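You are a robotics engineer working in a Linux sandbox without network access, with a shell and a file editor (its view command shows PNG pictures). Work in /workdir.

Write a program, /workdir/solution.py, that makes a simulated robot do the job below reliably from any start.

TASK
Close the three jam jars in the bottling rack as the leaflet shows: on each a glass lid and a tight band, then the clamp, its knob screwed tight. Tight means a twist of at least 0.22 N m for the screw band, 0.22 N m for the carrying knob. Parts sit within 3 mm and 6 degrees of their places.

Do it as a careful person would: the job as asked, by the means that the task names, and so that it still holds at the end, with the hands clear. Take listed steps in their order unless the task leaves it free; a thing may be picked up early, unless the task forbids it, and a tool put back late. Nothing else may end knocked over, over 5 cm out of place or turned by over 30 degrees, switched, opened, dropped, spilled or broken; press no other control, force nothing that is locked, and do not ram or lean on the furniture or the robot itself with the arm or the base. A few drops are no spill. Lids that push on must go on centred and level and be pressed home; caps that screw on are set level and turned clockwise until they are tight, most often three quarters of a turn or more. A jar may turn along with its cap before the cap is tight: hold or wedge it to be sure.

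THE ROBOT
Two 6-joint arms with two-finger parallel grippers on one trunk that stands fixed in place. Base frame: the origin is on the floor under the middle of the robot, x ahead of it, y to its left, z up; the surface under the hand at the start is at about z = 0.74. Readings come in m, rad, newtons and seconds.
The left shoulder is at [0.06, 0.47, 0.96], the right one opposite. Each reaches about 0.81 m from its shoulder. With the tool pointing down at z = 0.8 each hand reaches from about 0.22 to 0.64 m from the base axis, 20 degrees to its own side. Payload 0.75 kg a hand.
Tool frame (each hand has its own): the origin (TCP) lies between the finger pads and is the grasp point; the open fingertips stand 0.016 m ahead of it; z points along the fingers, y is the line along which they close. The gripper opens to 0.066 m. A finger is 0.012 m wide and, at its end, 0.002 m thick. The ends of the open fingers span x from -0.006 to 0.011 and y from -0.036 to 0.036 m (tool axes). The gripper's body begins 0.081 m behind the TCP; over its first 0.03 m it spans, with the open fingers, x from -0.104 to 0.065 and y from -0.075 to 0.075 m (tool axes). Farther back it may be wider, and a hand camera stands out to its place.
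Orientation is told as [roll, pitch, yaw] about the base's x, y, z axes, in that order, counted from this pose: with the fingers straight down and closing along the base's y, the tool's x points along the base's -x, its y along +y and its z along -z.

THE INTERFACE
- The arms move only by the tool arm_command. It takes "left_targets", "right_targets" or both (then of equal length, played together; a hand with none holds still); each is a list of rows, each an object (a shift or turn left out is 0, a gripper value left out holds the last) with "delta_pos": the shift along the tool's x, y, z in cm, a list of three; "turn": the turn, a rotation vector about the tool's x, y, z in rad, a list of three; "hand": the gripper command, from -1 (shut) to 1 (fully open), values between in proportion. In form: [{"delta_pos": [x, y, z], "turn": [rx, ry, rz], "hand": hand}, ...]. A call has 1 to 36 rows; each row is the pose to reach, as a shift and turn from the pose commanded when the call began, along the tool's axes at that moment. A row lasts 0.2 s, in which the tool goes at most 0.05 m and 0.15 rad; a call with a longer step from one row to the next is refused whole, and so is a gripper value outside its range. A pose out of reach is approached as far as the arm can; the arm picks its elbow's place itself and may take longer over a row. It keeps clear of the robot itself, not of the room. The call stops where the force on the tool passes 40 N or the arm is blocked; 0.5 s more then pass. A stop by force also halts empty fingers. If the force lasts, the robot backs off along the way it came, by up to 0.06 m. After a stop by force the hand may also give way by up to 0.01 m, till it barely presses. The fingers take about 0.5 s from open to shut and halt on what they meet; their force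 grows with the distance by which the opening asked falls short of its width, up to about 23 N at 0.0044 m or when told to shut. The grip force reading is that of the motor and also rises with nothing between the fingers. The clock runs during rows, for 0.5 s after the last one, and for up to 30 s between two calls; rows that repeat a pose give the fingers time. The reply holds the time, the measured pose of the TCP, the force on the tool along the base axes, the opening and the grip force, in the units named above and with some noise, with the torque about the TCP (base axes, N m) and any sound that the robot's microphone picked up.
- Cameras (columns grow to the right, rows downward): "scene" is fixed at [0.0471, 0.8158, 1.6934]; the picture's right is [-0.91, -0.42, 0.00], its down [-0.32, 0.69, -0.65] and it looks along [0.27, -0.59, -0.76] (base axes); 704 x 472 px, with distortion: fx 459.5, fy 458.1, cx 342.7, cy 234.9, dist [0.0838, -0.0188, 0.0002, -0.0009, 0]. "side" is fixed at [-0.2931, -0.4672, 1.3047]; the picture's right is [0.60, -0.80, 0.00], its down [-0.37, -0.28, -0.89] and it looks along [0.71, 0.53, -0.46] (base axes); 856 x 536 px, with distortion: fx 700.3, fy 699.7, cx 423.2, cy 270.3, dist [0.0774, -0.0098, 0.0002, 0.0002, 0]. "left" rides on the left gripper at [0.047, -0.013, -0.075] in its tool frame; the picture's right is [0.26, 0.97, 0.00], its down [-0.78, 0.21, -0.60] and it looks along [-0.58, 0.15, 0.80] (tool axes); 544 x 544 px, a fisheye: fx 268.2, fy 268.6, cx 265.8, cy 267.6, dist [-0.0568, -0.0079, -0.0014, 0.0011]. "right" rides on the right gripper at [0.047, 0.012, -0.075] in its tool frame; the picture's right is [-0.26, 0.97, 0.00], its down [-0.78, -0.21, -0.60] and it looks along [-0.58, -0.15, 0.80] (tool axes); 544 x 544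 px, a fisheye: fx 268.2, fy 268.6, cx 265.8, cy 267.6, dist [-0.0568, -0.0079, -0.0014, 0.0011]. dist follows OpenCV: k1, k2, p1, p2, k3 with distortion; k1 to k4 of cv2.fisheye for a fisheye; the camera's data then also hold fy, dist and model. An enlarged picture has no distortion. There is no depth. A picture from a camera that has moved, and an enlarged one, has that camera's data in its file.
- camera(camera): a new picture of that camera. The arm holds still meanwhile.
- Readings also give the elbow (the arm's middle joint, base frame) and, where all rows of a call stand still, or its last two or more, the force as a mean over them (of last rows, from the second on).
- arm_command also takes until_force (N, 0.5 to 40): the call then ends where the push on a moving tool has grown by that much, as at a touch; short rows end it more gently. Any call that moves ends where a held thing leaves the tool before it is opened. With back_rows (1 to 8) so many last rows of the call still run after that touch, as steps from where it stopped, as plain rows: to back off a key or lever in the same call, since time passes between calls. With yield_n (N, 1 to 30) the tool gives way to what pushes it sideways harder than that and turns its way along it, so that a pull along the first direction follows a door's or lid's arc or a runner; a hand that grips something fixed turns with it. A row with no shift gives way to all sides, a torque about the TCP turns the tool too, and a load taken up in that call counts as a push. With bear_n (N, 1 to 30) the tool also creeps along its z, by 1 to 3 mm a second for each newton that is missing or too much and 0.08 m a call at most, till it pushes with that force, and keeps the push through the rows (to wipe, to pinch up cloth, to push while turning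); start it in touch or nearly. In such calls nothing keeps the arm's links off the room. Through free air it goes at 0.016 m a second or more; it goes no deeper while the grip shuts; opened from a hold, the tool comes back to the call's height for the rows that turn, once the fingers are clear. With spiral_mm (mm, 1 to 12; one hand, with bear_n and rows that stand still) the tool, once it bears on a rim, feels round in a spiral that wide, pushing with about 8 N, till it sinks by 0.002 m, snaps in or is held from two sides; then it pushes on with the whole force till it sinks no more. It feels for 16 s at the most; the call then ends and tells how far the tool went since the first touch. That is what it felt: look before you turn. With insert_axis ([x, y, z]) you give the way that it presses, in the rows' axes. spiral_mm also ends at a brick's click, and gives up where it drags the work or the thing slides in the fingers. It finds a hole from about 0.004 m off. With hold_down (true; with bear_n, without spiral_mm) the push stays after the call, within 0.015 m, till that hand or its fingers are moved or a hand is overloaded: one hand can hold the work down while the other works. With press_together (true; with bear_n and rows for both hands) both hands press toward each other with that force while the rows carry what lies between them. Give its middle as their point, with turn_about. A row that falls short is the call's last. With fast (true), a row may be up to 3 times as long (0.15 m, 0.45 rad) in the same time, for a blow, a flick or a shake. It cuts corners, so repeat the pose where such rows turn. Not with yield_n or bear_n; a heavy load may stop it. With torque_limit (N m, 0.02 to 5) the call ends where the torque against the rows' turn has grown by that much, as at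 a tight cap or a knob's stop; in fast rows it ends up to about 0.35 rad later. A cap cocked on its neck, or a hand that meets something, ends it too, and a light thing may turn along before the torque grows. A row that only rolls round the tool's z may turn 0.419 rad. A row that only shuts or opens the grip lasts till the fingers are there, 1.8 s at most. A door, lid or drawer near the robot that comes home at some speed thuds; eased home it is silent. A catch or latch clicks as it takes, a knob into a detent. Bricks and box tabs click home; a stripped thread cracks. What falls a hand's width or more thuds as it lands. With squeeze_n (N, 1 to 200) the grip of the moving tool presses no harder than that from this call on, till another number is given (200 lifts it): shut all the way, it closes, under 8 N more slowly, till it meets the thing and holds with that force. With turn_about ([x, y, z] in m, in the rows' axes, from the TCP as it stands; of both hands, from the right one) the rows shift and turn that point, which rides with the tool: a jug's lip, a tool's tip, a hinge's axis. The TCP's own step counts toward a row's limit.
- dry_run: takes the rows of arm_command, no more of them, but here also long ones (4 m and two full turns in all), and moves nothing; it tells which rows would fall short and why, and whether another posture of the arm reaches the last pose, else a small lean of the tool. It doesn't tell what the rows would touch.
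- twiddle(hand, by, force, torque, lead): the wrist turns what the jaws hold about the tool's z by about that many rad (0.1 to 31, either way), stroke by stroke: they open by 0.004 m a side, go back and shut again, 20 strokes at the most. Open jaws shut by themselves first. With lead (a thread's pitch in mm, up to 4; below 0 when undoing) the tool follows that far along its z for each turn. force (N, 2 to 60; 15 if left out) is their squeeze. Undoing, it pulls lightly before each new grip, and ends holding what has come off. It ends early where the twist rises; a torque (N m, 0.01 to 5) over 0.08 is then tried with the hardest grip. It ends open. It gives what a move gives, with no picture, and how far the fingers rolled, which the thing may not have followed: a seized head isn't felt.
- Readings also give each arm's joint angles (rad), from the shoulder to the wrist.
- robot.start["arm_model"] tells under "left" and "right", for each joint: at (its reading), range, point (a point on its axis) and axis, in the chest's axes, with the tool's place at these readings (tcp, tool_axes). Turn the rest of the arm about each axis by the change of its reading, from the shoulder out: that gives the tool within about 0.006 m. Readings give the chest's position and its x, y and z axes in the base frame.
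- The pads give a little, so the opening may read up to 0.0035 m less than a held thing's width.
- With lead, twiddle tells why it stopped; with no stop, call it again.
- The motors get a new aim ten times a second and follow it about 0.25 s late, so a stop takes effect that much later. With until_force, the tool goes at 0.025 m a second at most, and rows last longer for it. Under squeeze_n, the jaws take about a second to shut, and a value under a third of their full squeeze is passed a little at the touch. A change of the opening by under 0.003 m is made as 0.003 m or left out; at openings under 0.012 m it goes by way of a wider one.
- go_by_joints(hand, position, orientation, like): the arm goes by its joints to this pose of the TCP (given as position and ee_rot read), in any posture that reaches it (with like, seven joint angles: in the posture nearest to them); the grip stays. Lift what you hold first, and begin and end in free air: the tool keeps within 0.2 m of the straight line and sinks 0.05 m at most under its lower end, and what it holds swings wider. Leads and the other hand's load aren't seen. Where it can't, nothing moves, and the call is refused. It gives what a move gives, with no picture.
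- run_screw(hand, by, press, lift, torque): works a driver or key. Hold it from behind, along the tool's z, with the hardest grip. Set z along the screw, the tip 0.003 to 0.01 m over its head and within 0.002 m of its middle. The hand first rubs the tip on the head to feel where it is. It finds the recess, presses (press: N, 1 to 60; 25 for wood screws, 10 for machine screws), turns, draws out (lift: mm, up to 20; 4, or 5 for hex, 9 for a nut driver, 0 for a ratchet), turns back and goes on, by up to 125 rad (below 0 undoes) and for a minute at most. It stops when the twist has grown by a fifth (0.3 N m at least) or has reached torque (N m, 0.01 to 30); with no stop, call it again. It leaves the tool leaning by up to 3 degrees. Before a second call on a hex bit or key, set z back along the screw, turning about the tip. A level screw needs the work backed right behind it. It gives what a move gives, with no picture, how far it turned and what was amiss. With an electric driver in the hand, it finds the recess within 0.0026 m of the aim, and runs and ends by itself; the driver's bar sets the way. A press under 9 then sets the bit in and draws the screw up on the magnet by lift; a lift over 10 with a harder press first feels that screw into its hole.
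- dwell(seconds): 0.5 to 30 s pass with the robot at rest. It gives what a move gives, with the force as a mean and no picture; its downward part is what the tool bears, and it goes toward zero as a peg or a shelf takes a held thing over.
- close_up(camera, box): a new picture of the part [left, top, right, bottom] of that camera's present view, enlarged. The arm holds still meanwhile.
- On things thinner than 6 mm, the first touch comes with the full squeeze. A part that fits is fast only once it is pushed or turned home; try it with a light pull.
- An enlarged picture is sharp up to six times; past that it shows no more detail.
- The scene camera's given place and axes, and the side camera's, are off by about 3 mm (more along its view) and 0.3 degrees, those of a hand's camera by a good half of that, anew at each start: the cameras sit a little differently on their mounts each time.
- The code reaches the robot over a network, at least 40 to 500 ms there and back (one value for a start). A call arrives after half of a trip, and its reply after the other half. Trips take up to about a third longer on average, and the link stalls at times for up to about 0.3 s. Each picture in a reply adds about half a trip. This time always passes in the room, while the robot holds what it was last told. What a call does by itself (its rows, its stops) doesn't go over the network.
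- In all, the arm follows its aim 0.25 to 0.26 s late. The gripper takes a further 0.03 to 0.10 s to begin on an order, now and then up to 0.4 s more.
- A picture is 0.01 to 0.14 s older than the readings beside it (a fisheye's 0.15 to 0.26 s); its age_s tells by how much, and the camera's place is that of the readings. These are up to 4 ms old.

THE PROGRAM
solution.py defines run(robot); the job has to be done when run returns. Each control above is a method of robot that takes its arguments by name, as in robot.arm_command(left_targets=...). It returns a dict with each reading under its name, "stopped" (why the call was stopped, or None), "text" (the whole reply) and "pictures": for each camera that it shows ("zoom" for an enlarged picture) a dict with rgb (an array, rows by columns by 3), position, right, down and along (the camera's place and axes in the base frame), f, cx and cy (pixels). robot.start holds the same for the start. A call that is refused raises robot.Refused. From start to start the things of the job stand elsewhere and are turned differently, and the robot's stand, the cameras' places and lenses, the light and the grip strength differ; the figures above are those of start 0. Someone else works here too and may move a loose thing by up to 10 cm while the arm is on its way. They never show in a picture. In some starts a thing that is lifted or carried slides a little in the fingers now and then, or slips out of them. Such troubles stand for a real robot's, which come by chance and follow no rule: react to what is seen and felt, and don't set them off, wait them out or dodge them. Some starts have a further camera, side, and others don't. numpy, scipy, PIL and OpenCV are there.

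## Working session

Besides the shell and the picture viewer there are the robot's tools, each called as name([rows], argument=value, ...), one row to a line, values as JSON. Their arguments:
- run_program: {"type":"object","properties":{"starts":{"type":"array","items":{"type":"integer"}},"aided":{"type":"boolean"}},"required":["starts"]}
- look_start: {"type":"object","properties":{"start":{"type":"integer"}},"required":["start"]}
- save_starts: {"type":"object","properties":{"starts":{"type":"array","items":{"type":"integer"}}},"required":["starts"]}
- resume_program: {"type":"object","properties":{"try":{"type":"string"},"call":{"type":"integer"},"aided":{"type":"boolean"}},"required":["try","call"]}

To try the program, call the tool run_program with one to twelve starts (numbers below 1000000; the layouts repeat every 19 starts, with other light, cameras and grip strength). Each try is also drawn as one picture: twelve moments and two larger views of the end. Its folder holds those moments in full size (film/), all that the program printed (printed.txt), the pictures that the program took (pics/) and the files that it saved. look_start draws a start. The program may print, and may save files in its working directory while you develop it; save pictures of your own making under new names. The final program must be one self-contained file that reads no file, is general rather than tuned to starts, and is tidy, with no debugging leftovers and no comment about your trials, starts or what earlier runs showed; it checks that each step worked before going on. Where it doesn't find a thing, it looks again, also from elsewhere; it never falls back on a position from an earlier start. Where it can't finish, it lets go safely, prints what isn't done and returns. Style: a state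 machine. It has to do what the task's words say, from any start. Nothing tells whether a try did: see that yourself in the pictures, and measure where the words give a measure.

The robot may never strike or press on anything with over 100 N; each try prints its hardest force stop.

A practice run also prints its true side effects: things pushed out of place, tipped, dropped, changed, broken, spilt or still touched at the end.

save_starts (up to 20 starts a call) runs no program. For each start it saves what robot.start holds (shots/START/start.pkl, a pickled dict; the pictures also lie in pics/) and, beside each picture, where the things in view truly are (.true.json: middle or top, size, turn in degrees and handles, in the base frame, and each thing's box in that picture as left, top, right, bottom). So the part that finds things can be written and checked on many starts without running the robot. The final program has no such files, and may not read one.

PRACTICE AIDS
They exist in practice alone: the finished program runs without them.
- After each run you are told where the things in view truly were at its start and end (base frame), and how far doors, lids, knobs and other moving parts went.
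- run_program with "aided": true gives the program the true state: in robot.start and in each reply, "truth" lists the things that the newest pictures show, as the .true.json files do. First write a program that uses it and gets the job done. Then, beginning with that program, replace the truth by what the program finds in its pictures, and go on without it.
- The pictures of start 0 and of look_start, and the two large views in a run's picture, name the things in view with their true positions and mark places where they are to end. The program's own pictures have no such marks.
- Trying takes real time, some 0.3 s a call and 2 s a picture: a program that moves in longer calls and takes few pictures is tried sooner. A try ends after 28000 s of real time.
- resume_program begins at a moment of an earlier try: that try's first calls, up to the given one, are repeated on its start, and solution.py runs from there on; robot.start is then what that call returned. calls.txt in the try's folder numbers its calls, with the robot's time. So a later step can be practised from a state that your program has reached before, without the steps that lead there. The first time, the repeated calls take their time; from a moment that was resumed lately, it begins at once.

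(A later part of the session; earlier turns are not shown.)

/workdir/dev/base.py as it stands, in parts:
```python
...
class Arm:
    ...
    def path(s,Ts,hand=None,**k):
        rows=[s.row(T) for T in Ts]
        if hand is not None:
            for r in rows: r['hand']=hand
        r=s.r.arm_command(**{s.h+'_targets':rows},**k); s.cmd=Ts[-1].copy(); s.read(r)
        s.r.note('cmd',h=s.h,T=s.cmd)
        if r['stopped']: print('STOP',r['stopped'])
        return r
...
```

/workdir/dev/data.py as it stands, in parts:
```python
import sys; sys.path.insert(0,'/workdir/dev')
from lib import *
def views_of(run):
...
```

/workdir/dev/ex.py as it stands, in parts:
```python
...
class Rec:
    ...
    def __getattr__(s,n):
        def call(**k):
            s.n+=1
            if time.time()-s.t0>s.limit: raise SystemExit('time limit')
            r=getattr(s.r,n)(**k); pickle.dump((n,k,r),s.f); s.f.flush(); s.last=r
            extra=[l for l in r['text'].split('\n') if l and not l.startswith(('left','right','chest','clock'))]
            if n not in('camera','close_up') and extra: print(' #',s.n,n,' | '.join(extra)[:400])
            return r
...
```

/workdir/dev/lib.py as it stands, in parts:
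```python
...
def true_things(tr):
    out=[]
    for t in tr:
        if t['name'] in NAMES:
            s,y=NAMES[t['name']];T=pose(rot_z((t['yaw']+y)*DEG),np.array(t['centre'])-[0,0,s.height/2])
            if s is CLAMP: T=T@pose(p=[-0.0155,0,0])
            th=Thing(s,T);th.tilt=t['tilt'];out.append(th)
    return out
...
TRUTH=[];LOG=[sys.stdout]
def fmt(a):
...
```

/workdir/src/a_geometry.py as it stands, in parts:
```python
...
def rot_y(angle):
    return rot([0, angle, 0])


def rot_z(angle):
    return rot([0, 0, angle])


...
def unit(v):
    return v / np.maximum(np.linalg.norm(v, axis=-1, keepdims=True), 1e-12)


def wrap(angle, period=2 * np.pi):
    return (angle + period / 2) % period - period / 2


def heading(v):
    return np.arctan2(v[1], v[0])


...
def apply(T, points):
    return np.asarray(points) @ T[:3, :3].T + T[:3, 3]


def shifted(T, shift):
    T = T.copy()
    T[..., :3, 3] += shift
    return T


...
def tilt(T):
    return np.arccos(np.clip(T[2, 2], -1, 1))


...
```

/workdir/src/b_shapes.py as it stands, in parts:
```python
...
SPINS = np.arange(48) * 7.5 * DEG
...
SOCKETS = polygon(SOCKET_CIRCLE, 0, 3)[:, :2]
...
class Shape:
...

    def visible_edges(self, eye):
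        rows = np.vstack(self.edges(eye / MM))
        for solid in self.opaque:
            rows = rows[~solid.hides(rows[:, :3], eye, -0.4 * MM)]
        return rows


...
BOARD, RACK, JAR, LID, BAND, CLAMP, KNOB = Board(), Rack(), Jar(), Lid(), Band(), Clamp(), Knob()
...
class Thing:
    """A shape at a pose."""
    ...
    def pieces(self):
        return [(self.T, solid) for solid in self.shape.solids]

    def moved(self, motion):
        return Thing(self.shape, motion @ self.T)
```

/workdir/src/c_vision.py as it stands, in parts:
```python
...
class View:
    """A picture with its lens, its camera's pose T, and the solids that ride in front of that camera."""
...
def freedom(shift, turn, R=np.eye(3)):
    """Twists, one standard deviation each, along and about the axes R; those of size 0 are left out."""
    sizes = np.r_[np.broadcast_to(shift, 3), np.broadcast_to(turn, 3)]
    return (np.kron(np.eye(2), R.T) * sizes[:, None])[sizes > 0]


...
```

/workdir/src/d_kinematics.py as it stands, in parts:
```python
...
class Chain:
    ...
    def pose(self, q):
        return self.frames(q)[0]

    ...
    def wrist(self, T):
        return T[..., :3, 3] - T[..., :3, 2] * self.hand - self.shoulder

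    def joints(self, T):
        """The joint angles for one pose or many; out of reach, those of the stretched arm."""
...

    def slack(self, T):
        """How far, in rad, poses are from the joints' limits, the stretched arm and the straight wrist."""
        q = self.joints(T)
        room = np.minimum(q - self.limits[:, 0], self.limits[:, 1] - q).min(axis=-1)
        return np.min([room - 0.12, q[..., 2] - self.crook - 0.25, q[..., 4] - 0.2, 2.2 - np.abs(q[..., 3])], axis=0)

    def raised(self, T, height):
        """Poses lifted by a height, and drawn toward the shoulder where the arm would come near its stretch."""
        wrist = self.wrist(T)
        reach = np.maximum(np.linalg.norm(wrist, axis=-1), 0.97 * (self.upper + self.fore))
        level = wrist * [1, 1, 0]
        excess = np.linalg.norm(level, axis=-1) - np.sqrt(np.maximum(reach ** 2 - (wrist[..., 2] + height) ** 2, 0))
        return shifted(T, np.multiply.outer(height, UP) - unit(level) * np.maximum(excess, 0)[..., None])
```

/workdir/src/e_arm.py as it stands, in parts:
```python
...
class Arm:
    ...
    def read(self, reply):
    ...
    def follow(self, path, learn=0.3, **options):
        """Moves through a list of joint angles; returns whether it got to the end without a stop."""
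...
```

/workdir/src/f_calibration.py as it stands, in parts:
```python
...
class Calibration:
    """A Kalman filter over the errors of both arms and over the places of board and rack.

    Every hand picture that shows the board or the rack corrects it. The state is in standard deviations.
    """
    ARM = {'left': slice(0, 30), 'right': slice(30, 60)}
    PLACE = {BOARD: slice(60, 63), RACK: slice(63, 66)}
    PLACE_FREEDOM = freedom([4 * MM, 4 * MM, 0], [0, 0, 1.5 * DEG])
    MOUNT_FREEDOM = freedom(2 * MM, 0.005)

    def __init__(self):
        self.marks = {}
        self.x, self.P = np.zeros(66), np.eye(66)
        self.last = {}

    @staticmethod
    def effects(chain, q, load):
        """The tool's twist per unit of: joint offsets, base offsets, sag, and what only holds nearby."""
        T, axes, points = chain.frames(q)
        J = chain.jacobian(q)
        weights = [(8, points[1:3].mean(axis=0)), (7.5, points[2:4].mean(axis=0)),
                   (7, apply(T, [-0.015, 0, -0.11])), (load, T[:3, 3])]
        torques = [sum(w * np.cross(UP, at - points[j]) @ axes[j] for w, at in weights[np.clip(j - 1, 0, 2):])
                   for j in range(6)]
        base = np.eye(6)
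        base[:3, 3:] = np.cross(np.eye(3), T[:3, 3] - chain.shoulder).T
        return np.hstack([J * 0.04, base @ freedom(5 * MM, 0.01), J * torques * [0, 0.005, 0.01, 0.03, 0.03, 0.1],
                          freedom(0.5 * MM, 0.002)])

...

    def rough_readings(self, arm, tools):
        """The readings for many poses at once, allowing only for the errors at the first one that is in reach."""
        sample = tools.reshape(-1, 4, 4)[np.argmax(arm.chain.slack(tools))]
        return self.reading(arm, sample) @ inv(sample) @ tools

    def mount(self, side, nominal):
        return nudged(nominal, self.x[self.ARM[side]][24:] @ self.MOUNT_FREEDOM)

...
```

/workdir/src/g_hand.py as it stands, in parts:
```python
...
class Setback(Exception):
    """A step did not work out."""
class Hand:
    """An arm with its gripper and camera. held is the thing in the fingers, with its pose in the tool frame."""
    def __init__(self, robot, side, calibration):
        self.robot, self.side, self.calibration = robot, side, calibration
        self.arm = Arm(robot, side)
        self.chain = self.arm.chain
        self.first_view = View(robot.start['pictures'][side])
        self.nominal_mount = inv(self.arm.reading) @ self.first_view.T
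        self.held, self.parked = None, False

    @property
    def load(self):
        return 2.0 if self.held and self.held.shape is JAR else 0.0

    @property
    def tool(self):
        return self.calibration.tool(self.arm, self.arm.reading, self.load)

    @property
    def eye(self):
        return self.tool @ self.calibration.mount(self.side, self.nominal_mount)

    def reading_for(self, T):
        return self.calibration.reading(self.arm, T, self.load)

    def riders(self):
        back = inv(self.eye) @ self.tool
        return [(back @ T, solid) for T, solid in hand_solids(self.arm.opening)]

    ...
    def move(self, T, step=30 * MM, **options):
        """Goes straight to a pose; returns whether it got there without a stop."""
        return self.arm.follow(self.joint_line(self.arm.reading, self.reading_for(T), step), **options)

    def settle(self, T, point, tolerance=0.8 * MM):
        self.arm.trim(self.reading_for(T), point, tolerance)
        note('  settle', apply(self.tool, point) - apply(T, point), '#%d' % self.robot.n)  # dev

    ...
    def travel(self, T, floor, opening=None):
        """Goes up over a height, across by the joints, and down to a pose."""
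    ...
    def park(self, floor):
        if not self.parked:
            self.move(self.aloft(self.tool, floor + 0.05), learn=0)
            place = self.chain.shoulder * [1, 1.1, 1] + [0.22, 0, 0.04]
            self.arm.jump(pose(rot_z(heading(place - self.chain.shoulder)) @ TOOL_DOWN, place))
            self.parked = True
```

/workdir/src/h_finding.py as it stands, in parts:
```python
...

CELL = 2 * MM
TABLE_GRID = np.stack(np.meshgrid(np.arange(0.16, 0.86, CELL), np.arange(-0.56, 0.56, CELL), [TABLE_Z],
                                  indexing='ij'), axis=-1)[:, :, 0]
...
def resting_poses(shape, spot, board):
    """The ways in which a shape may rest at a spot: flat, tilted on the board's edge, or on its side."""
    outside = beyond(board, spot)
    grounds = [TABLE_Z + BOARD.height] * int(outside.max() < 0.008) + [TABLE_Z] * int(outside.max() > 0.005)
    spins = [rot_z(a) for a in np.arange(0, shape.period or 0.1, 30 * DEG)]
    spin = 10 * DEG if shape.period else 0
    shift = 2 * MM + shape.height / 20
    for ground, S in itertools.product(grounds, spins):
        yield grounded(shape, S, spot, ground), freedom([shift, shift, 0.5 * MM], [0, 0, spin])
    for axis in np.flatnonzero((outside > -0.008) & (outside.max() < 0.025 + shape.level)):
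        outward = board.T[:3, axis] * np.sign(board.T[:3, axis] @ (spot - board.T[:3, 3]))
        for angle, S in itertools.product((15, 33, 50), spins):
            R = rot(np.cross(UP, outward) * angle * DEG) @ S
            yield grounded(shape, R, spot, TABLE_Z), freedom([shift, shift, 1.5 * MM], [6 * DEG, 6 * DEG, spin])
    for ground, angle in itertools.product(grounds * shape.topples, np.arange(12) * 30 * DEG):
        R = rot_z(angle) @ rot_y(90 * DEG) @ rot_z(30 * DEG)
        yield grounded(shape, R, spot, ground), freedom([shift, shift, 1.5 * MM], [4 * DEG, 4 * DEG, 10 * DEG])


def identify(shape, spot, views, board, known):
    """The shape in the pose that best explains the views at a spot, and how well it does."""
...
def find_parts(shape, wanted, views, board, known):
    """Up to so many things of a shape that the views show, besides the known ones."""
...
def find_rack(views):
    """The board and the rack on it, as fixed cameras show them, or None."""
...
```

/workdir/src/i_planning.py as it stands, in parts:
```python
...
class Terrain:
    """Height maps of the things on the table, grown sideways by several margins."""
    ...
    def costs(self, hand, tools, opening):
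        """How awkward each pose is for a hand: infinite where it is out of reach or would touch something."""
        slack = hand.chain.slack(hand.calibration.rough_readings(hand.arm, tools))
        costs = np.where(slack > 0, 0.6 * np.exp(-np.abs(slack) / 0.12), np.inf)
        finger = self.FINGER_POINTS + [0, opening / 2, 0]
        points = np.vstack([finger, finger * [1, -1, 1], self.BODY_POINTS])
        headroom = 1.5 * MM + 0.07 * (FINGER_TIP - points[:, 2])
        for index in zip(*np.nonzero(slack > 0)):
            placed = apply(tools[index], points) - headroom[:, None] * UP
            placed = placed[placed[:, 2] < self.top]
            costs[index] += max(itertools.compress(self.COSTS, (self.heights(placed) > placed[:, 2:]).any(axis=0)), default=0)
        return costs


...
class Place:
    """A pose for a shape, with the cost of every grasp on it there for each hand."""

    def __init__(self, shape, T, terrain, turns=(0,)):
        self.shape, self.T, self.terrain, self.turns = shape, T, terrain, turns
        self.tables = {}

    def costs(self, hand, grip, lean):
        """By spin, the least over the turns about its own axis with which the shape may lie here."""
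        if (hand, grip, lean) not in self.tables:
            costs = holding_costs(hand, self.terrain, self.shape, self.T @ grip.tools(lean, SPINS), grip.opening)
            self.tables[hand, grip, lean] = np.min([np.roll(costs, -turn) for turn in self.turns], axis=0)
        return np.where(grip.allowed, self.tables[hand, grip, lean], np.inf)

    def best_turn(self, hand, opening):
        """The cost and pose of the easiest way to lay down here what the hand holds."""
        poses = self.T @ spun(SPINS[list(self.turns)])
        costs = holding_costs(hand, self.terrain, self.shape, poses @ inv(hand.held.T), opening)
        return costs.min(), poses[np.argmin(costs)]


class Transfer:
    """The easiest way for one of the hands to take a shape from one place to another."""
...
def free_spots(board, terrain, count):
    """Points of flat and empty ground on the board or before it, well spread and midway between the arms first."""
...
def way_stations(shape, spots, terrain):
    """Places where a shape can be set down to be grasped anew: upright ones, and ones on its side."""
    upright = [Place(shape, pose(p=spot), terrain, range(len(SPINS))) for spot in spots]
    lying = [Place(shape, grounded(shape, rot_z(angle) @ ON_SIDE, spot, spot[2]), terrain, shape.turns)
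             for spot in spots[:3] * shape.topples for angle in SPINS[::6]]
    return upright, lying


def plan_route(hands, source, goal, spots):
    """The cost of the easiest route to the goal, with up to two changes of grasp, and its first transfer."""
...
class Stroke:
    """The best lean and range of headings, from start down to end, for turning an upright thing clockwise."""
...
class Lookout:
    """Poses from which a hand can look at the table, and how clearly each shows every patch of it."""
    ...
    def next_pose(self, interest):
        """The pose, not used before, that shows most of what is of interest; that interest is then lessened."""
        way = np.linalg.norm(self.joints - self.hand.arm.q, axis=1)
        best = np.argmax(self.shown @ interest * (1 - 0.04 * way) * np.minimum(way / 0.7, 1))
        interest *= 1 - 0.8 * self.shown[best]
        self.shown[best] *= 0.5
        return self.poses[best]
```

```bash
cd /workdir; python3 - <<'E'
import re
s=open('src/f_calibration.py').read()
a=s.index("    def rough_readings");b=s.index("    def mount(self")
s=s[:a]+'''    def rough_joints(self, arm, tools):
        """About the joint readings for many poses at once."""
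        x = self.x[self.ARM[arm.side]]
        return arm.chain.joints(shifted(tools, -x[6:9] * self.BASE_ERROR)) - x[:6] * self.JOINT_ERROR

'''+s[b:]
s=s.replace("J * 0.04, base @ freedom(5 * MM, 0.01)","J * self.JOINT_ERROR, base @ freedom(self.BASE_ERROR, 0.01)")
s=s.replace("    @staticmethod\n    def effects(chain","    def effects(self, chain")
s=s.replace("freedom([4 * MM, 4 * MM, 0], [0, 0, 1.5 * DEG])\n","freedom([5 * MM, 5 * MM, 0], [0, 0, 0.7 * DEG])\n    JOINT_ERROR, BASE_ERROR = 0.04, 5 * MM\n")
open('src/f_calibration.py','w').write(s)
s=open('src/d_kinematics.py').read()
s=s.replace('''    def slack(self, T):
        """How far, in rad, poses are from the joints' limits, the stretched arm and the straight wrist."""
        q = self.joints(T)
''','''    def slack(self, q):
        """How far, in rad, joint angles are from their limits, the stretched arm and the straight wrist."""
''')
open('src/d_kinematics.py','w').write(s)
s=open('src/g_hand.py').read()
s=s.replace('''    def riders(''','''    def slack(self, tools):
        return self.chain.slack(self.calibration.rough_joints(self.arm, tools))

    def riders(''')
open('src/g_hand.py','w').write(s)
s=open('src/i_planning.py').read()
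s=s.replace("hand.chain.slack(hand.calibration.rough_readings(hand.arm, tools))","hand.slack(tools)").replace("hand.chain.slack(","hand.slack(")
open('src/i_planning.py','w').write(s)
s=open('src/h_finding.py').read()
s=s.replace("rot_z(angle) @ rot_y(90 * DEG) @ rot_z(30 * DEG)","rot_z(angle) @ ON_SIDE").replace("CELL = 2 * MM\n","ON_SIDE = rot_y(90 * DEG) @ rot_z(30 * DEG)\nCELL = 2 * MM\n")
open('src/h_finding.py','w').write(s)
s=open('src/b_shapes.py').read()
s=s.replace('''    def visible_edges(''','''    @property
    def turns(self):
        """The SPINS, by index, after which it is the same as before."""
        return range(0, len(SPINS), round(self.period / SPINS[1]) if self.period else 1)

    def visible_edges(''')
open('src/b_shapes.py','w').write(s)
E
cat > src/j_job.py <<'E'


# ---------------------------------------------------------------- the job

class Seat:
    """Where a part belongs, in the rack's frame: over a centre, at one height when set down and another when tight."""

    def __init__(self, shape, centre, height, tight_height=None):
        self.shape = shape
        self.T = pose(p=np.r_[centre, height] * MM)
        self.tight_height = tight_height and tight_height * MM
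        self.part, self.tight = None, False

    @property
    def done(self):
        return self.part is not None and (self.tight or self.tight_height is None)

    def shares_axis(self, other):
        return np.allclose(self.T[:2, 3], other.T[:2, 3])


class State(enum.Enum):
    LOCATE = enum.auto()
    SURVEY = enum.auto()
    CHOOSE = enum.auto()
    SEARCH = enum.auto()
    PICK = enum.auto()
    PLACE = enum.auto()
    INSPECT = enum.auto()
    TIGHTEN = enum.auto()
    REVIEW = enum.auto()
    RECOVER = enum.auto()
    FINISH = enum.auto()
    END = enum.auto()


class Job:
    """The state machine: each state is the method of that name, which returns the next state."""
    MOST_SETBACKS = 25

    def __init__(self, robot):
        self.robot = robot
        self.calibration = Calibration()
        self.hands = [Hand(robot, side, self.calibration) for side in ('right', 'left')]
        self.hand = self.hands[0]
        self.lookouts = {}
        self.loose, self.seats = [], []
        self.seat = self.part = self.transfer = self.last_seen = None
        self.setbacks = 0

    def run(self):
        state = State.LOCATE
        while state is not State.END:
            note(state.name, 't=%.0f' % self.robot.clock, '#%d' % self.robot.n)  # dev
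            self.robot.checkpoint(self, state)  # dev
            try:
                state = getattr(self, state.name.lower())()
            except (Setback, self.robot.Refused) as trouble:
                print(f'{state.name.lower()}: {trouble}')
                note('!!! SETBACK', trouble)  # dev
                self.setbacks += 1
                state = State.END if state is State.FINISH else \
                    State.RECOVER if self.setbacks <= self.MOST_SETBACKS else State.FINISH

    # What is known

    @property
    def board(self):
        return self.calibration.marks[BOARD]

    @property
    def rack(self):
        return self.calibration.marks[RACK]

    def mounted(self, seats=None):
        return [seat.part.moved(self.rack.T) for seat in (self.seats if seats is None else seats) if seat.part]

    def neighbours(self):
        """All things but the part in work and those on the axis of its seat."""
        apart = [seat for seat in self.seats if not (self.seat and seat.shares_axis(self.seat))]
        return [self.rack] + self.mounted(apart) + [thing for thing in self.loose if thing is not self.part]

    def terrain(self):
        return Terrain([self.board] + self.neighbours())

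    @property
    def safe_height(self):
        return TABLE_Z + BOARD.height + RACK.height + (0.05 if self.seats and self.seats[-1].part else 0.025)

    # Looking

    def use(self, hand):
        for other in self.hands:
            if other is not hand:
                other.park(self.safe_height)
        self.hand = hand

    def look(self):
        return self.hand.look([seat.part for seat in self.seats if seat.done], self.loose)

    def look_around(self, hand, centre, radius, count):
        """Takes pictures of a region, each from a new place, and yields them one by one."""
        self.use(hand)
        interest = self.lookouts[hand].interest(centre, radius)
        for _ in range(count):
            hand.travel(self.lookouts[hand].next_pose(interest), self.safe_height, FULL_OPENING)
            yield self.look()

    def measure(self, views, thing, shift, turn, spin, R=None):
        """The thing where the views show it, near where it was thought to be, or None."""
        cover = [other for other in self.neighbours() if np.linalg.norm(other.middle - thing.middle) > 0.01]
        basis = np.vstack([freedom(shift, np.multiply(turn, [1, 1, R is not None]), thing.T[:3, :3] if R is None else R),
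                           freedom(0, [0, 0, spin * bool(thing.shape.period)], thing.T[:3, :3])])
        fit = search(views, [thing], basis, thing.middle, cover)
        note('  measure n%d q%.2f x%.1f' % (fit.count, fit.quality, fit.x @ fit.x), fit.x @ basis, thing.moved(fit.move))  # dev
        self.robot.note('measure', shape=thing.shape.name, T=fit.move @ thing.T, n=self.robot.n)  # dev
        return thing.moved(fit.move) if fit.merit > thing.shape.enough else None

    def check_hold(self):
        """Makes sure that the part is still in the fingers, and sees how it sits there."""
        hand, held = self.hand, self.hand.held
        if hand.arm.opening < self.transfer.grip.width - 12 * MM:
            hand.held = None
            raise Setback(f'the {held.shape.name} has slipped out of the fingers')
        view = self.look()
        tool = hand.tool
        seen = (self.measure([view], held.moved(tool), np.array([2, 1, 2]) * MM, np.array([2, 4, 2]) * DEG, DEG, tool[:3, :3])
                or self.measure([view], held.moved(tool), np.array([5, 1, 5]) * MM, np.array([5, 14, 5]) * DEG, 12 * DEG, tool[:3, :3]))
        if seen:
            hand.held = seen.moved(inv(tool))
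        return view

    # The states

    def locate(self):
        """Finds the board and the rack in the fixed cameras, with the arms out of the way."""
        for hand in self.hands:
            hand.park(self.safe_height)
        cameras = [name for name in ('scene', 'side') if name in self.robot.start['pictures']]
        fresh = (self.robot.camera(camera=name)['pictures'][name] for name in cameras)
        for picture in itertools.chain(fresh, (self.robot.start['pictures'][name] for name in cameras)):
            found = find_rack([View(picture)])
            if found:
                self.calibration.marks = dict(zip((BOARD, RACK), found))
                note(*found)  # dev
                sockets = sorted(SOCKETS, key=lambda centre: -self.rack.T[0, :2] @ centre)
                self.seats = [Seat(shape, centre, *heights) for shape, *heights in ((JAR, 10), (LID, 78.3), (BAND, 80, 74.8))
                              for centre in sockets] + [Seat(CLAMP, (0, 0), 95.5), Seat(KNOB, (0, 0), 119, 111.5)]
                self.lookouts = {hand: Lookout(hand, self.board) for hand in self.hands}
                return State.SURVEY
        raise Setback('the rack is not in sight')

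    def survey(self):
        """Lets each hand take its bearings on the rack, and finds the loose parts."""
        views = []
        for hand in self.hands:
            side = self.board.T[:3, 3] + [0, np.sign(hand.chain.shoulder[1]) * 0.24, 0]
            views += [*self.look_around(hand, self.rack.middle, 0.15, 3)][1:]
            views += self.look_around(hand, side, 0.27, 5)
        note(self.board, self.rack)  # dev
        for shape in (JAR, BAND, CLAMP, KNOB, LID):
            self.loose += find_parts(shape, self.missing(shape), views, self.board, self.neighbours())
        return State.CHOOSE

    def missing(self, shape):
        return (sum(seat.shape is shape and not seat.part for seat in self.seats)
                - sum(thing.shape is shape for thing in self.loose))

    def choose(self):
        """Takes up the next step of the leaflet, and picks the part and the grasp for it."""
        self.seat = seat = next((seat for seat in self.seats if not seat.done), None)
        if seat is None:
            return State.REVIEW
        if seat.part:
            return State.TIGHTEN
        routes = []
        for self.part in [thing for thing in self.loose if thing.shape is seat.shape]:
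            terrain = self.terrain()
            source, goal = Place(seat.shape, self.part.T, terrain), self.goal(terrain)
            routes.append((*plan_route(self.hands, source, goal, free_spots(self.board, terrain, 5)), self.part))
            note(' route', self.part, routes[-1][0], getattr(routes[-1][1], 'text', ''), routes[-1][1].target.T[:3, 3])  # dev
        if not routes:
            return State.SEARCH
        cost, self.transfer, self.part = min(routes, key=lambda route: route[0])
        if cost == np.inf:
            self.forget_part()
            raise Setback(f'no hand can get at the {seat.shape.name}')
        return State.PICK

    def goal(self, terrain):
        place = Place(self.seat.shape, self.rack.T @ self.seat.T, terrain, self.seat.shape.turns)
        place.is_seat = True
        return place

    def forget_part(self):
        self.last_seen = self.part.middle
        self.loose.remove(self.part)

    def search(self):
        """Looks for a missing part, first about where it was last seen, then all over the table."""
        shape, views = self.seat.shape, []
        self.part = None
        regions = [] if self.last_seen is None else [(self.last_seen, 0.13, 3)]
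        regions += [(self.board.T[:3, 3] + [0, y, 0], 0.27, 5) for y in (0.2, -0.2)]
        for centre, radius, count in regions:
            hand = min(self.hands, key=lambda hand: np.linalg.norm(hand.chain.shoulder - centre))
            views += self.look_around(hand, centre, radius, count)
            found = find_parts(shape, self.missing(shape), views, self.board, [self.rack] + self.mounted() + self.loose)
            if found:
                self.loose += found
                return State.CHOOSE
        raise Setback(f'no {shape.name} is to be seen')

    def pick(self):
        """Goes over the part, looks again, grasps it and lifts it."""
        hand, grip, grasp, shape = self.transfer.hand, self.transfer.grip, self.transfer.grasp, self.part.shape
        tips = UP * FINGER_TIP
        self.use(hand)
        top = max(apply(T, solid.corners)[:, 2].max() for T, solid in self.part.pieces())
        clear = max(top - apply(self.part.T @ grasp, tips)[2], 0) + 3 * MM
        hand.travel(hand.chain.raised(self.part.T @ grasp, clear + 22 * MM), self.safe_height, grip.opening)
        seen = self.measure([self.look()], self.part, 2.5 * MM, (4 if tilt(self.part.T) > 3 * DEG else 1.5) * DEG, 4 * DEG)
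        self.forget_part()
        if not seen:
            raise Setback(f'the {shape.name} is not where it was')
        tool = seen.T @ grasp
        across = tool[:3, 1]
        way_in = unit(UP - across * across[2])
        hand.move(shifted(tool, way_in * (clear + 10 * MM)), 5 * MM, learn=0.6)
        hand.move(shifted(tool, way_in * clear), 5 * MM, learn=0.6)
        hand.settle(shifted(tool, way_in * clear), tips, 2 * MM)
        hand.move(tool, 5 * MM, learn=0)
        miss = apply(hand.tool, tips) - apply(tool, tips)
        note('  down', miss, hand.arm.force * MM)  # dev
        if np.linalg.norm(miss) > 6 * MM:
            raise Setback(f'the fingers do not get down to the {shape.name}')
        hand.settle(tool, tips, 1.2 * MM)
        hand.grip(0)
        note('  shut', hand.arm.opening / MM, apply(hand.tool, tips) - apply(tool, tips), seen)  # dev
        if not -11 * MM < hand.arm.opening - grip.width < 2 * MM:
            raise Setback(f'the fingers have missed the {shape.name}')
        hand.held = seen.moved(inv(hand.tool))
        hand.held.T[1, 3] -= apply(hand.held.T, UP * grip.height)[1]
        hand.move(hand.chain.raised(hand.tool, 30 * MM), 10 * MM, learn=0)
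        self.check_hold()
        return State.PLACE

    def place(self):
        """Carries the part over its place, lines it up by sight, lowers it and lets go."""
        hand, target, shape = self.hand, self.transfer.target, self.hand.held.shape
        cost, T = target.best_turn(hand, self.transfer.grip.opening)
        if cost == np.inf:
            target, T = self.nearest_station()
        note('  place cost', cost)  # dev
        entry = shape.entry if target.is_seat else 3 * MM
        on_rack = inv(self.rack.T) @ T

        def tool(height):
            return shifted(self.rack.T @ on_rack, UP * height) @ inv(hand.held.T)

        hand.travel(hand.chain.raised(tool(entry), 24 * MM), self.safe_height)
        self.last_seen = T[:3, 3]
        self.check_hold()
        hand.move(tool(entry + 14 * MM), 5 * MM, learn=0.6)
        hand.move(tool(entry + 5 * MM), 5 * MM, learn=0.6)
        for _ in range(3):
            hand.settle(tool(entry + 5 * MM), hand.held.T[:3, 3])
            view = self.check_hold()
            off = (hand.tool @ hand.held.T - self.rack.T @ on_rack)[:3, 3]
            note('  hover', off)  # dev
            if np.linalg.norm(off[:2]) < (1.0 if target.is_seat else 5) * MM:
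                break
        hand.move(tool(0), 4 * MM, learn=0)
        self.check_hold()
        self.part = hand.held.moved(hand.tool)
        note('  down', (self.part.T - self.rack.T @ on_rack)[:3, 3], hand.arm.force * MM)  # dev
        self.release()
        if target.is_seat:
            return State.INSPECT
        self.loose.append(Thing(shape, shifted(T, [*(self.part.T - T)[:2, 3], 0])))
        return State.CHOOSE

    def nearest_station(self):
        """The way station at which the hand can most easily lay down what it holds, and the pose there."""
        terrain = self.terrain()
        stations = sum(way_stations(self.hand.held.shape, free_spots(self.board, terrain, 8), terrain), [])
        options = [(*station.best_turn(self.hand, self.transfer.grip.opening), station) for station in stations]
        cost, T, station = min(options, key=lambda option: option[0])
        return station, T

    def release(self):
        hand = self.hand
        hand.grip(hand.arm.opening + 6 * MM)
        hand.held = None
        hand.grip(min(hand.arm.opening + 8 * MM, FULL_OPENING))
        hand.move(shifted(hand.tool, UP * 20 * MM), 7 * MM, learn=0)
        hand.move(hand.chain.raised(hand.tool, 25 * MM), 12 * MM, learn=0)

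    def inspect(self):
        """Sees whether the part that was just let go sits on its seat."""
        seat = self.seat
        expected = Thing(seat.shape, self.rack.T @ seat.T @ pose(rot_z(heading((inv(self.rack.T) @ self.part.T)[:, 0]))))
        seen = self.measure([self.look()], expected, 2 * MM, 3 * DEG, 5 * DEG)
        if not seen:
            raise Setback(f'the {seat.shape.name} is not on its seat')
        off = (seen.T - expected.T)[:3, 3]
        note('  seated', off, tilt(seen.T) / DEG)  # dev
        if np.linalg.norm(off) > 4 * MM or tilt(seen.T) > 7 * DEG:
            self.loose.append(seen)
            raise Setback(f'the {seat.shape.name} sits badly')
        seat.part = expected.moved(inv(self.rack.T))
        return State.CHOOSE

    def tighten(self):
        """Turns a band or the knob clockwise, stroke by stroke, till it resists."""
        seat, shape = self.seat, self.seat.shape
        stroke = Stroke(self.hands, seat.part.moved(self.rack.T), self.terrain())
        if not stroke.worth:
            raise Setback(f'no hand can turn the {shape.name}')
        hand = stroke.hand
        self.use(hand)
        note(' stroke', hand.side, stroke.lean / DEG, *((np.array([stroke.start, stroke.end]) - heading(hand.chain.shoulder - apply(self.rack.T, seat.T[:3, 3]))) / DEG))  # dev
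        contact = apply(inv(stroke.tool(np.zeros(3), 0)), UP * stroke.grip.height)

        def tool(spin, sunk=0):
            return stroke.tool(apply(self.rack.T, seat.part.T[:3, 3]) - UP * sunk, spin)

        def sweep(start, end, step, pitch, **options):
            spins = np.linspace(start, end, int(abs(end - start) / step) + 2)[1:]
            return hand.arm.follow([hand.chain.joints(hand.reading_for(tool(spin, (start - spin) / (2 * np.pi) * pitch)))
                                    for spin in spins], **options)

        def sight():
            seen = self.measure([self.look()], seat.part.moved(self.rack.T), np.array([1, 1, 1.5]) * MM, 2 * DEG, 14 * DEG)
            if seen:
                seat.part.T[:3, 3] += 0.5 * (apply(inv(self.rack.T), seen.T[:3, 3]) - seat.part.T[:3, 3])

        hand.travel(hand.chain.raised(tool(stroke.end), 28 * MM), 0 if not hand.parked and np.linalg.norm(hand.arm.q - hand.chain.joints(tool(stroke.end))) < 0.3 else self.safe_height, stroke.opening)
        sight()
        hand.move(shifted(tool(stroke.end), UP * 16 * MM), 5 * MM, learn=0.6)
        hand.settle(shifted(tool(stroke.end), UP * 16 * MM), contact, 1.5 * MM)
        hand.move(tool(stroke.end), 5 * MM, learn=0)
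        sight()
        spin, turned, moments = stroke.end, 0, []
        for count in range(80):
            sweep(spin, stroke.start, 7 * DEG, 0, learn=0.3)
            if count % 4 == 0:
                sight()
            hand.settle(tool(stroke.start), contact, 1.5 * MM)
            hand.grip(0)
            width = hand.arm.opening
            sweep(stroke.start, stroke.end, 5 * DEG, shape.pitch, learn=0, torque_limit=0.3)
            stopped = hand.arm.stopped
            spin = stroke.end + wrap(heading(hand.tool[:, 0]) - stroke.end)
            turned += stroke.start - spin
            seat.part.T = shifted(seat.part.T, -UP * shape.pitch * (stroke.start - spin) / (2 * np.pi)) @ pose(rot_z(spin - stroke.start))
            moments.append(hand.arm.moment[2])
            note('  turn %d: %.0f w%.1f/%.1f Mz %.2f' % (count, turned / DEG, width / MM, hand.arm.opening / MM, moments[-1]), hand.arm.force * MM, apply(hand.tool, contact) - apply(tool(spin), contact), seat.part.moved(self.rack.T), (stopped or '')[:90], *self.mounted(self.seats[-2:-1]))  # dev
            if stopped and 'torque' in stopped or moments[-1] - np.median(moments) > 0.3:
                for _ in range(4):
                    sweep(spin, spin - 3 * DEG, 3 * DEG, 0, learn=0)
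                    spin -= 3 * DEG
                    note('   proof', hand.arm.moment[2], hand.arm.opening / MM, wrap(heading(hand.tool[:, 0]) - spin) / DEG, hand.arm.stopped, *self.mounted(self.seats[-2:-1]))  # dev
                    if hand.arm.moment[2] - np.median(moments) > 0.35:
                        seat.tight = True
                        break
            hand.grip(stroke.opening)
            if seat.tight:
                hand.move(shifted(hand.tool, UP * 25 * MM), 7 * MM, learn=0)
                sight()
                return State.CHOOSE
        raise Setback(f'the {shape.name} does not get tight')

    def review(self):
        return State.FINISH

    def recover(self):
        """After a setback: frees the hand, and goes on from what is known."""
        if not self.seats:
            return State.LOCATE
        if self.hand.held:
            return State.PLACE
        self.release()
        return State.CHOOSE

    def finish(self):
        """Takes the hands away and tells what is not done."""
        undone = [seat.shape.name for seat in self.seats if not seat.done] if self.seats else ['everything']
        print('not done: ' + ', '.join(undone) if undone else 'the jars are closed and clamped')
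        for hand in self.hands:
            hand.park(self.safe_height)
        return State.END


def run(robot):
    Job(robot).run()
E
sed -i 's/^    """A pose for a shape, with the cost of every grasp on it there for each hand."""/&\n    is_seat = False/' src/i_planning.py
cat > dev/harness.py <<'E'
"""dev wrapper: logs every call, keeps truth for the notes, real-time limit, checkpoints."""
import os
os.environ['OMP_NUM_THREADS']=os.environ['OPENBLAS_NUM_THREADS']='1'
import sys,traceback; sys.path.insert(0,'/workdir/dev')
import lib
from lib import *
cv2.setNumThreads(1)
class Rec:
    def __init__(s,robot,limit,log=True):
        s.r=robot; s.start=s.last=robot.start; s.Refused=robot.Refused; s.f=open('log.pkl' if log else os.devnull,'wb'); pickle.dump(('start',{},robot.start),s.f); s.n=0; s.t0=time.time(); s.limit=limit; s.clock=0; s.hook=None; s.seen(robot.start)
    def seen(s,r):
        s.clock=r.get('clock',s.clock)
        if 'truth' in r: TRUTH[:]=true_things(r['truth'])
    def note(s,name,**k): pickle.dump((name,k,None),s.f); s.f.flush()
    def checkpoint(s,job,state):
        if s.hook: s.hook(job,state)
    def __getattr__(s,n):
        def call(**k):
            s.n+=1
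            if time.time()-s.t0>s.limit or os.path.exists('/workdir/STOP'): raise SystemExit('time limit')
            try: r=getattr(s.r,n)(**k)
            except s.Refused as e:
                pickle.dump(('refused',k,str(e)),s.f); raise
            pickle.dump((n,k,r),s.f); s.f.flush(); s.last=r; s.seen(r)
            extra=[l for l in r['text'].split('\n') if l and not l.startswith(('left','right','chest','clock'))]
            if n not in('camera','close_up') and extra: note(' ## %d'%s.n,n,' | '.join(extra)[:160])
            return r
        return call
def main(robot,limit=2400,hook=None):
    LOG[0]=open('notes.txt','w');r=Rec(robot,limit);r.hook=hook
    try: lib.run(r)
    except BaseException as e: note('CRASH',traceback.format_exc());print('CRASH',repr(e))
    note('END real %.0f s, clock %.0f'%(time.time()-r.t0,r.clock))
E
cat > dev/plans.py <<'E'
"""offline: plan every transfer of the logged surveys"""
from data import *
class R:
    n=0;Refused=KeyError
    def note(s,*a,**k): pass
for n in map(int,sys.argv[1:]):
    s,V,S=views_of(f'010_start{n}');th=true_things(s['truth']);TRUTH[:]=th;r=R();r.start=s;j=Job(r)
    j.calibration.marks={t.shape:t for t in th if t.shape in(BOARD,RACK)}
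    sockets = sorted(SOCKETS, key=lambda centre: -j.rack.T[0, :2] @ centre)
    j.seats = [Seat(shape, centre, *heights) for shape, *heights in ((JAR, 10), (LID, 78.3), (BAND, 80, 74.8)) for centre in sockets] + [Seat(CLAMP, (0, 0), 95.5), Seat(KNOB, (0, 0), 119, 111.5)]
    t0=time.time();LOG[0]=open(f'tmp/cand{n}.txt','w')
    for shape in (JAR, BAND, CLAMP, KNOB, LID): j.loose += find_parts(shape, j.missing(shape), V[:12], j.board, j.neighbours())
    print('=====',n,n%19,'%.0f s'%(time.time()-t0),len(j.loose),[fmt(t) for t in j.loose if min(np.linalg.norm(t.middle-x.middle) for x in th)>0.003])
    for seat in j.seats:
        t0=time.time()
        try: st=j.choose()
        except Setback as e: st=e
        o=st
        if st is State.PICK: o='%s cost %.1f %s %s'%(fmt(j.part).split('<')[0],j.transfer.cost,j.transfer.text,'' if j.transfer.target.is_seat else 'VIA '+fmt(j.transfer.target.T[:3,3])+' t%.0f'%(tilt(j.transfer.target.T)/DEG));j.loose.remove(j.part)
        seat.part=Thing(seat.shape,seat.T.copy());seat.tight=True
        if seat.tight_height:
            k=Stroke(j.hands,seat.part.moved(j.rack.T),j.terrain());h=heading(k.hand.chain.shoulder-apply(j.rack.T,seat.T[:3,3]));o=str(o)+'  stroke %s lean %.0f %.0f..%.0f'%(k.hand.side,k.lean/DEG,(k.start-h)/DEG,(k.end-h)/DEG)
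        print(o,'%.0fs'%(time.time()-t0))
t0=time.time();l=Lookout(j.hands[0],j.board);print(len(l.poses),time.time()-t0)
E
export OMP_NUM_THREADS=1; (python3 dev/plans.py 100 101 95 > tmp/1.txt 2>&1 & python3 dev/plans.py 102 110 113 > tmp/2.txt 2>&1; wait); cat tmp/1.txt tmp/2.txt
```

```text
===== 100 5 57 s 11 ['jar(346 301 777) t0 <err(-3.7 -1.6 -3.7) t13 y5.9>']
jar(346 301 777) t0  cost 0.2 left h63 lean-16  28s
jar(591 389 789) t0  cost 0.1 left h63 lean8  30s
jar(727 223 780) t52  cost 2.6 left h34 lean100 VIA (339 150 765) t90 31s
lid(369 412 747) t0  cost 0.2 left h7 lean-16  3s
lid(463 420 753) t31  cost 0.3 left h7 lean-8  3s
no hand can get at the lid 2s
band(341 -62 750) t0  cost 0.4 left h7 lean16   stroke left lean 16 51..-3 4s
band(455 -134 761) t0  cost 2.5 right h7 lean56   stroke left lean 8 30..-75 1s
band(464 -219 757) t23  cost 0.5 right h7 lean24   stroke left lean 0 -27..-120 1s
clamp(581 -118 760) t0  cost 1.2 right h8 lean40  0s
knob(387 -227 757) t0  cost 1.0 right h21 lean40   stroke left lean 8 66..-66 1s
===== 101 6 34 s 11 []
jar(601 337 789) t0  cost 0.6 left h63 lean24  9s
jar(592 234 789) t0  cost 0.1 left h63 lean8  7s
no hand can get at the jar 7s
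lid(442 367 754) t36  cost 0.4 left h7 lean32  1s
lid(344 339 747) t0  cost 0.1 left h7 lean-8  1s
lid(515 268 759) t0  cost 0.4 left h7 lean-16  0s
band(331 -96 750) t0  cost 0.6 left h7 lean24   stroke left lean 24 39..9 2s
band(330 -180 749) t0  cost 1.4 right h7 lean40   stroke left lean 12 36..-72 1s
band(504 -219 762) t0  cost 0.2 right h7 lean16   stroke right lean 20 51..-51 1s
clamp(604 -150 760) t0  cost 0.7 right h8 lean32  0s
knob(405 211 769) t0  cost 0.2 left h21 lean16   stroke left lean 20 60..-60 1s
===== 95 0 42 s 11 []
jar(352 192 781) t16  cost 1.0 left h63 lean32  4s
jar(503 269 789) t0  cost 0.1 left h63 lean8  2s
jar(644 95 789) t0  cost 1.2 left h63 lean40  1s
lid(379 277 754) t40  cost 0.7 left h7 lean40  3s
lid(537 152 759) t0  cost 0.2 left h7 lean8  2s
no hand can get at the lid 1s
band(439 -224 761) t0  cost 0.9 right h7 lean32   stroke right lean 44 -21..-45 2s
band(347 -278 750) t0  cost 0.8 right h7 lean32   stroke left lean 12 39..-69 1s
band(527 -169 761) t0  cost 0.2 right h7 lean8   stroke right lean 16 72..-45 1s
clamp(676 -245 760) t0  cost 0.9 right h8 lean32  0s
knob(357 -171 757) t0  cost 0.3 right h21 lean24   stroke right lean 28 45..-45 1s
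378 0.7578799724578857
===== 102 7 37 s 11 ['band(371 -123 754) t21 <err(0.4 -0.5 -4.4) t19>']
jar(460 265 789) t0  cost 0.2 left h63 lean-16  5s
jar(651 193 789) t0  cost 0.5 left h63 lean24  3s
jar(313 285 763) t89  cost 1.3 left h63 lean48  2s
lid(494 369 759) t0  cost 0.2 left h7 lean16  1s
lid(572 384 759) t0  cost 0.1 left h7 lean8  1s
lid(651 269 759) t0  cost 0.4 left h7 lean24  1s
band(371 -123 754) t21  cost 0.3 right h7 lean16 VIA (305 75 740) t0  stroke left lean 16 51..-3 5s
band(436 -219 756) t24  cost 2.5 right h7 lean56   stroke left lean 8 30..-75 5s
band(516 -220 757) t23  cost 0.4 right h7 lean24   stroke left lean 0 -27..-120 1s
clamp(603 -100 760) t0  cost 1.2 right h8 lean40  0s
knob(357 -19.7 757) t0  cost 0.2 left h21 lean8   stroke left lean 8 66..-66 1s
===== 110 15 41 s 11 []
jar(351 244 781) t14  cost 1.0 left h63 lean32  10s
jar(525 168 789) t0  cost 0.1 left h63 lean8  10s
no hand can get at the jar 9s
lid(352 177 746) t0  cost 1.1 left h7 lean32  2s
lid(599 242 759) t0  cost 0.2 left h7 lean16  1s
lid(656 95 759) t0  cost 1.5 left h7 lean40  0s
band(341 -144 749) t0  cost 0.9 right h7 lean32   stroke left lean 44 45..21 2s
band(509 -239 762) t0  cost 0.8 right h7 lean32   stroke left lean 12 39..-69 2s
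band(370 -321 755) t15  cost 0.1 right h7 lean-16   stroke right lean 16 72..-45 1s
clamp(664 -182 760) t0  cost 1.0 right h8 lean32  0s
knob(390 -241 769) t0  cost 0.3 right h21 lean24   stroke left lean 28 45..-45 1s
===== 113 18 39 s 11 []
jar(356 237 777) t0  cost 2.5 left h63 lean56  11s
jar(445 245 789) t0  cost 0.2 left h63 lean16  3s
jar(661 149 789) t0  cost 1.6 left h63 lean48  1s
lid(360 96 746) t0  cost 1.4 right h7 lean32  3s
lid(540 164 759) t0  cost 0.3 left h7 lean16  2s
no hand can get at the lid 2s
band(397 -367 756) t19  cost 0.3 right h7 lean24   stroke right lean 24 -9..-39 2s
band(430 -210 761) t0  cost 0.4 right h7 lean16   stroke left lean 20 51..-51 2s
band(500 -240 761) t0  cost 0.1 right h7 lean8   stroke right lean 12 72..-36 1s
clamp(604 -250 760) t0  cost 0.3 right h8 lean16  1s
knob(508 -306 769) t0  cost 0.2 right h21 lean16   stroke right lean 20 60..-60 1s
441 0.945807695388794
```

```bash
cd /workdir; grep cand.jar tmp/cand101.txt tmp/cand110.txt | grep t90 | head -3; cat > t.py <<'E'
from dev.data import *
class R:
    n=0;Refused=KeyError
    def note(s,*a,**k): pass
for n in (101,110,104):
    s,V,S=views_of(f'010_start{n}');th=true_things(s['truth']);TRUTH[:]=th;r=R();r.start=s;j=Job(r)
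    j.calibration.marks={t.shape:t for t in th if t.shape in(BOARD,RACK)}
    t=[t for t in th if t.tilt==90][0];p,m=identify(JAR,t.middle,V,j.board,[j.rack]);print(p.T)
    ter=Terrain([x for x in th if x.shape is not JAR]);src=Place(JAR,p.T,ter);h=j.hands[1]
    for g in JAR.grips: print(g.height,[(round(l/DEG),src.costs(h,g,l).min().round(1)) for l in g.leans if src.costs(h,g,l).min()<99])
    spots=free_spots(j.board,ter,5);print(spots);up,ly=way_stations(JAR,spots,ter)
    print([('%.1f'%Transfer(j.hands,src,x).cost,'%.1f'%min(Transfer(j.hands,x,u).cost for u in up)) for x in ly])
E
python3 t.py
```

```text
tmp/cand101.txt:  cand jar (728 206 774) 0.30 0.35 jar(744 210 764) t92 <err(0.5 0.8 -1.4) t90>
tmp/cand110.txt:  cand jar (742 318 774) 0.45 0.45 jar(753 316 764) t88 <err(0.1 -0.3 -0.7) t90>
[[-0.047 -0.038  0.998  0.707]
 [ 0.493  0.868  0.056  0.207]
 [-0.869  0.495 -0.023  0.764]
 [ 0.     0.     0.     1.   ]]
0.063 []
0.034 []
0.038 []
[array([0.305, 0.025, 0.74 ]), array([0.305, 0.125, 0.74 ]), array([0.305, 0.225, 0.74 ]), array([0.63 , 0.175, 0.752]), array([0.63 , 0.275, 0.752])]
[('inf', 'inf'), ('inf', '2.2'), ('inf', '1.1'), ('inf', '1.2'), ('inf', '1.0'), ('inf', '1.2'), ('inf', '1.2'), ('inf', '1.2'), ('inf', '2.7'), ('inf', '1.2'), ('inf', '1.0'), ('inf', '1.4'), ('inf', '1.0'), ('inf', '1.1'), ('inf', '1.1'), ('inf', '2.7'), ('inf', '1.3'), ('inf', '1.2'), ('inf', '1.0'), ('inf', '2.3'), ('inf', '1.0'), ('inf', '1.0'), ('inf', '1.1'), ('inf', '2.8')]
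[[ 0.237  0.345  0.908  0.722]
 [ 0.439  0.796 -0.416  0.333]
 [-0.867  0.497  0.037  0.758]
 [ 0.     0.     0.     1.   ]]
0.063 []
0.034 []
0.038 []
[array([ 0.305, -0.   ,  0.74 ]), array([0.28, 0.1 , 0.74]), array([0.28, 0.25, 0.74]), array([ 0.28, -0.25,  0.74]), array([0.455, 0.175, 0.752])]
[('inf', 'inf'), ('inf', '1.1'), ('inf', '1.1'), ('inf', '1.2'), ('inf', '1.0'), ('inf', '1.2'), ('inf', '1.2'), ('inf', '1.1'), ('inf', '2.2'), ('inf', '1.0'), ('inf', '1.0'), ('inf', '1.3'), ('inf', '1.0'), ('inf', '1.1'), ('inf', '1.2'), ('inf', '1.4'), ('inf', '1.0'), ('inf', '1.0'), ('inf', '1.0'), ('inf', '2.4'), ('inf', '1.0'), ('inf', '1.0'), ('inf', '1.0'), ('inf', '1.1')]
[[ 0.163  0.299  0.94   0.71 ]
 [ 0.475  0.812 -0.341  0.238]
 [-0.865  0.502 -0.01   0.764]
 [ 0.     0.     0.     1.   ]]
0.063 []
0.034 []
0.038 []
[array([ 0.305, -0.   ,  0.74 ]), array([0.305, 0.1  , 0.74 ]), array([0.305, 0.2  , 0.74 ]), array([0.28, 0.3 , 0.74]), array([0.63 , 0.225, 0.752])]
[('inf', '2.9'), ('inf', '1.3'), ('inf', '1.1'), ('inf', '1.2'), ('inf', '1.0'), ('inf', '1.2'), ('inf', '1.2'), ('inf', '1.1'), ('inf', '3.1'), ('inf', '1.0'), ('inf', '1.0'), ('inf', '1.4'), ('inf', '1.0'), ('inf', '1.1'), ('inf', '1.1'), ('inf', '1.5'), ('inf', '2.2'), ('inf', '1.1'), ('inf', '1.0'), ('inf', '2.1'), ('inf', '1.0'), ('inf', '1.0'), ('inf', '1.1'), ('inf', '1.3')]
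```

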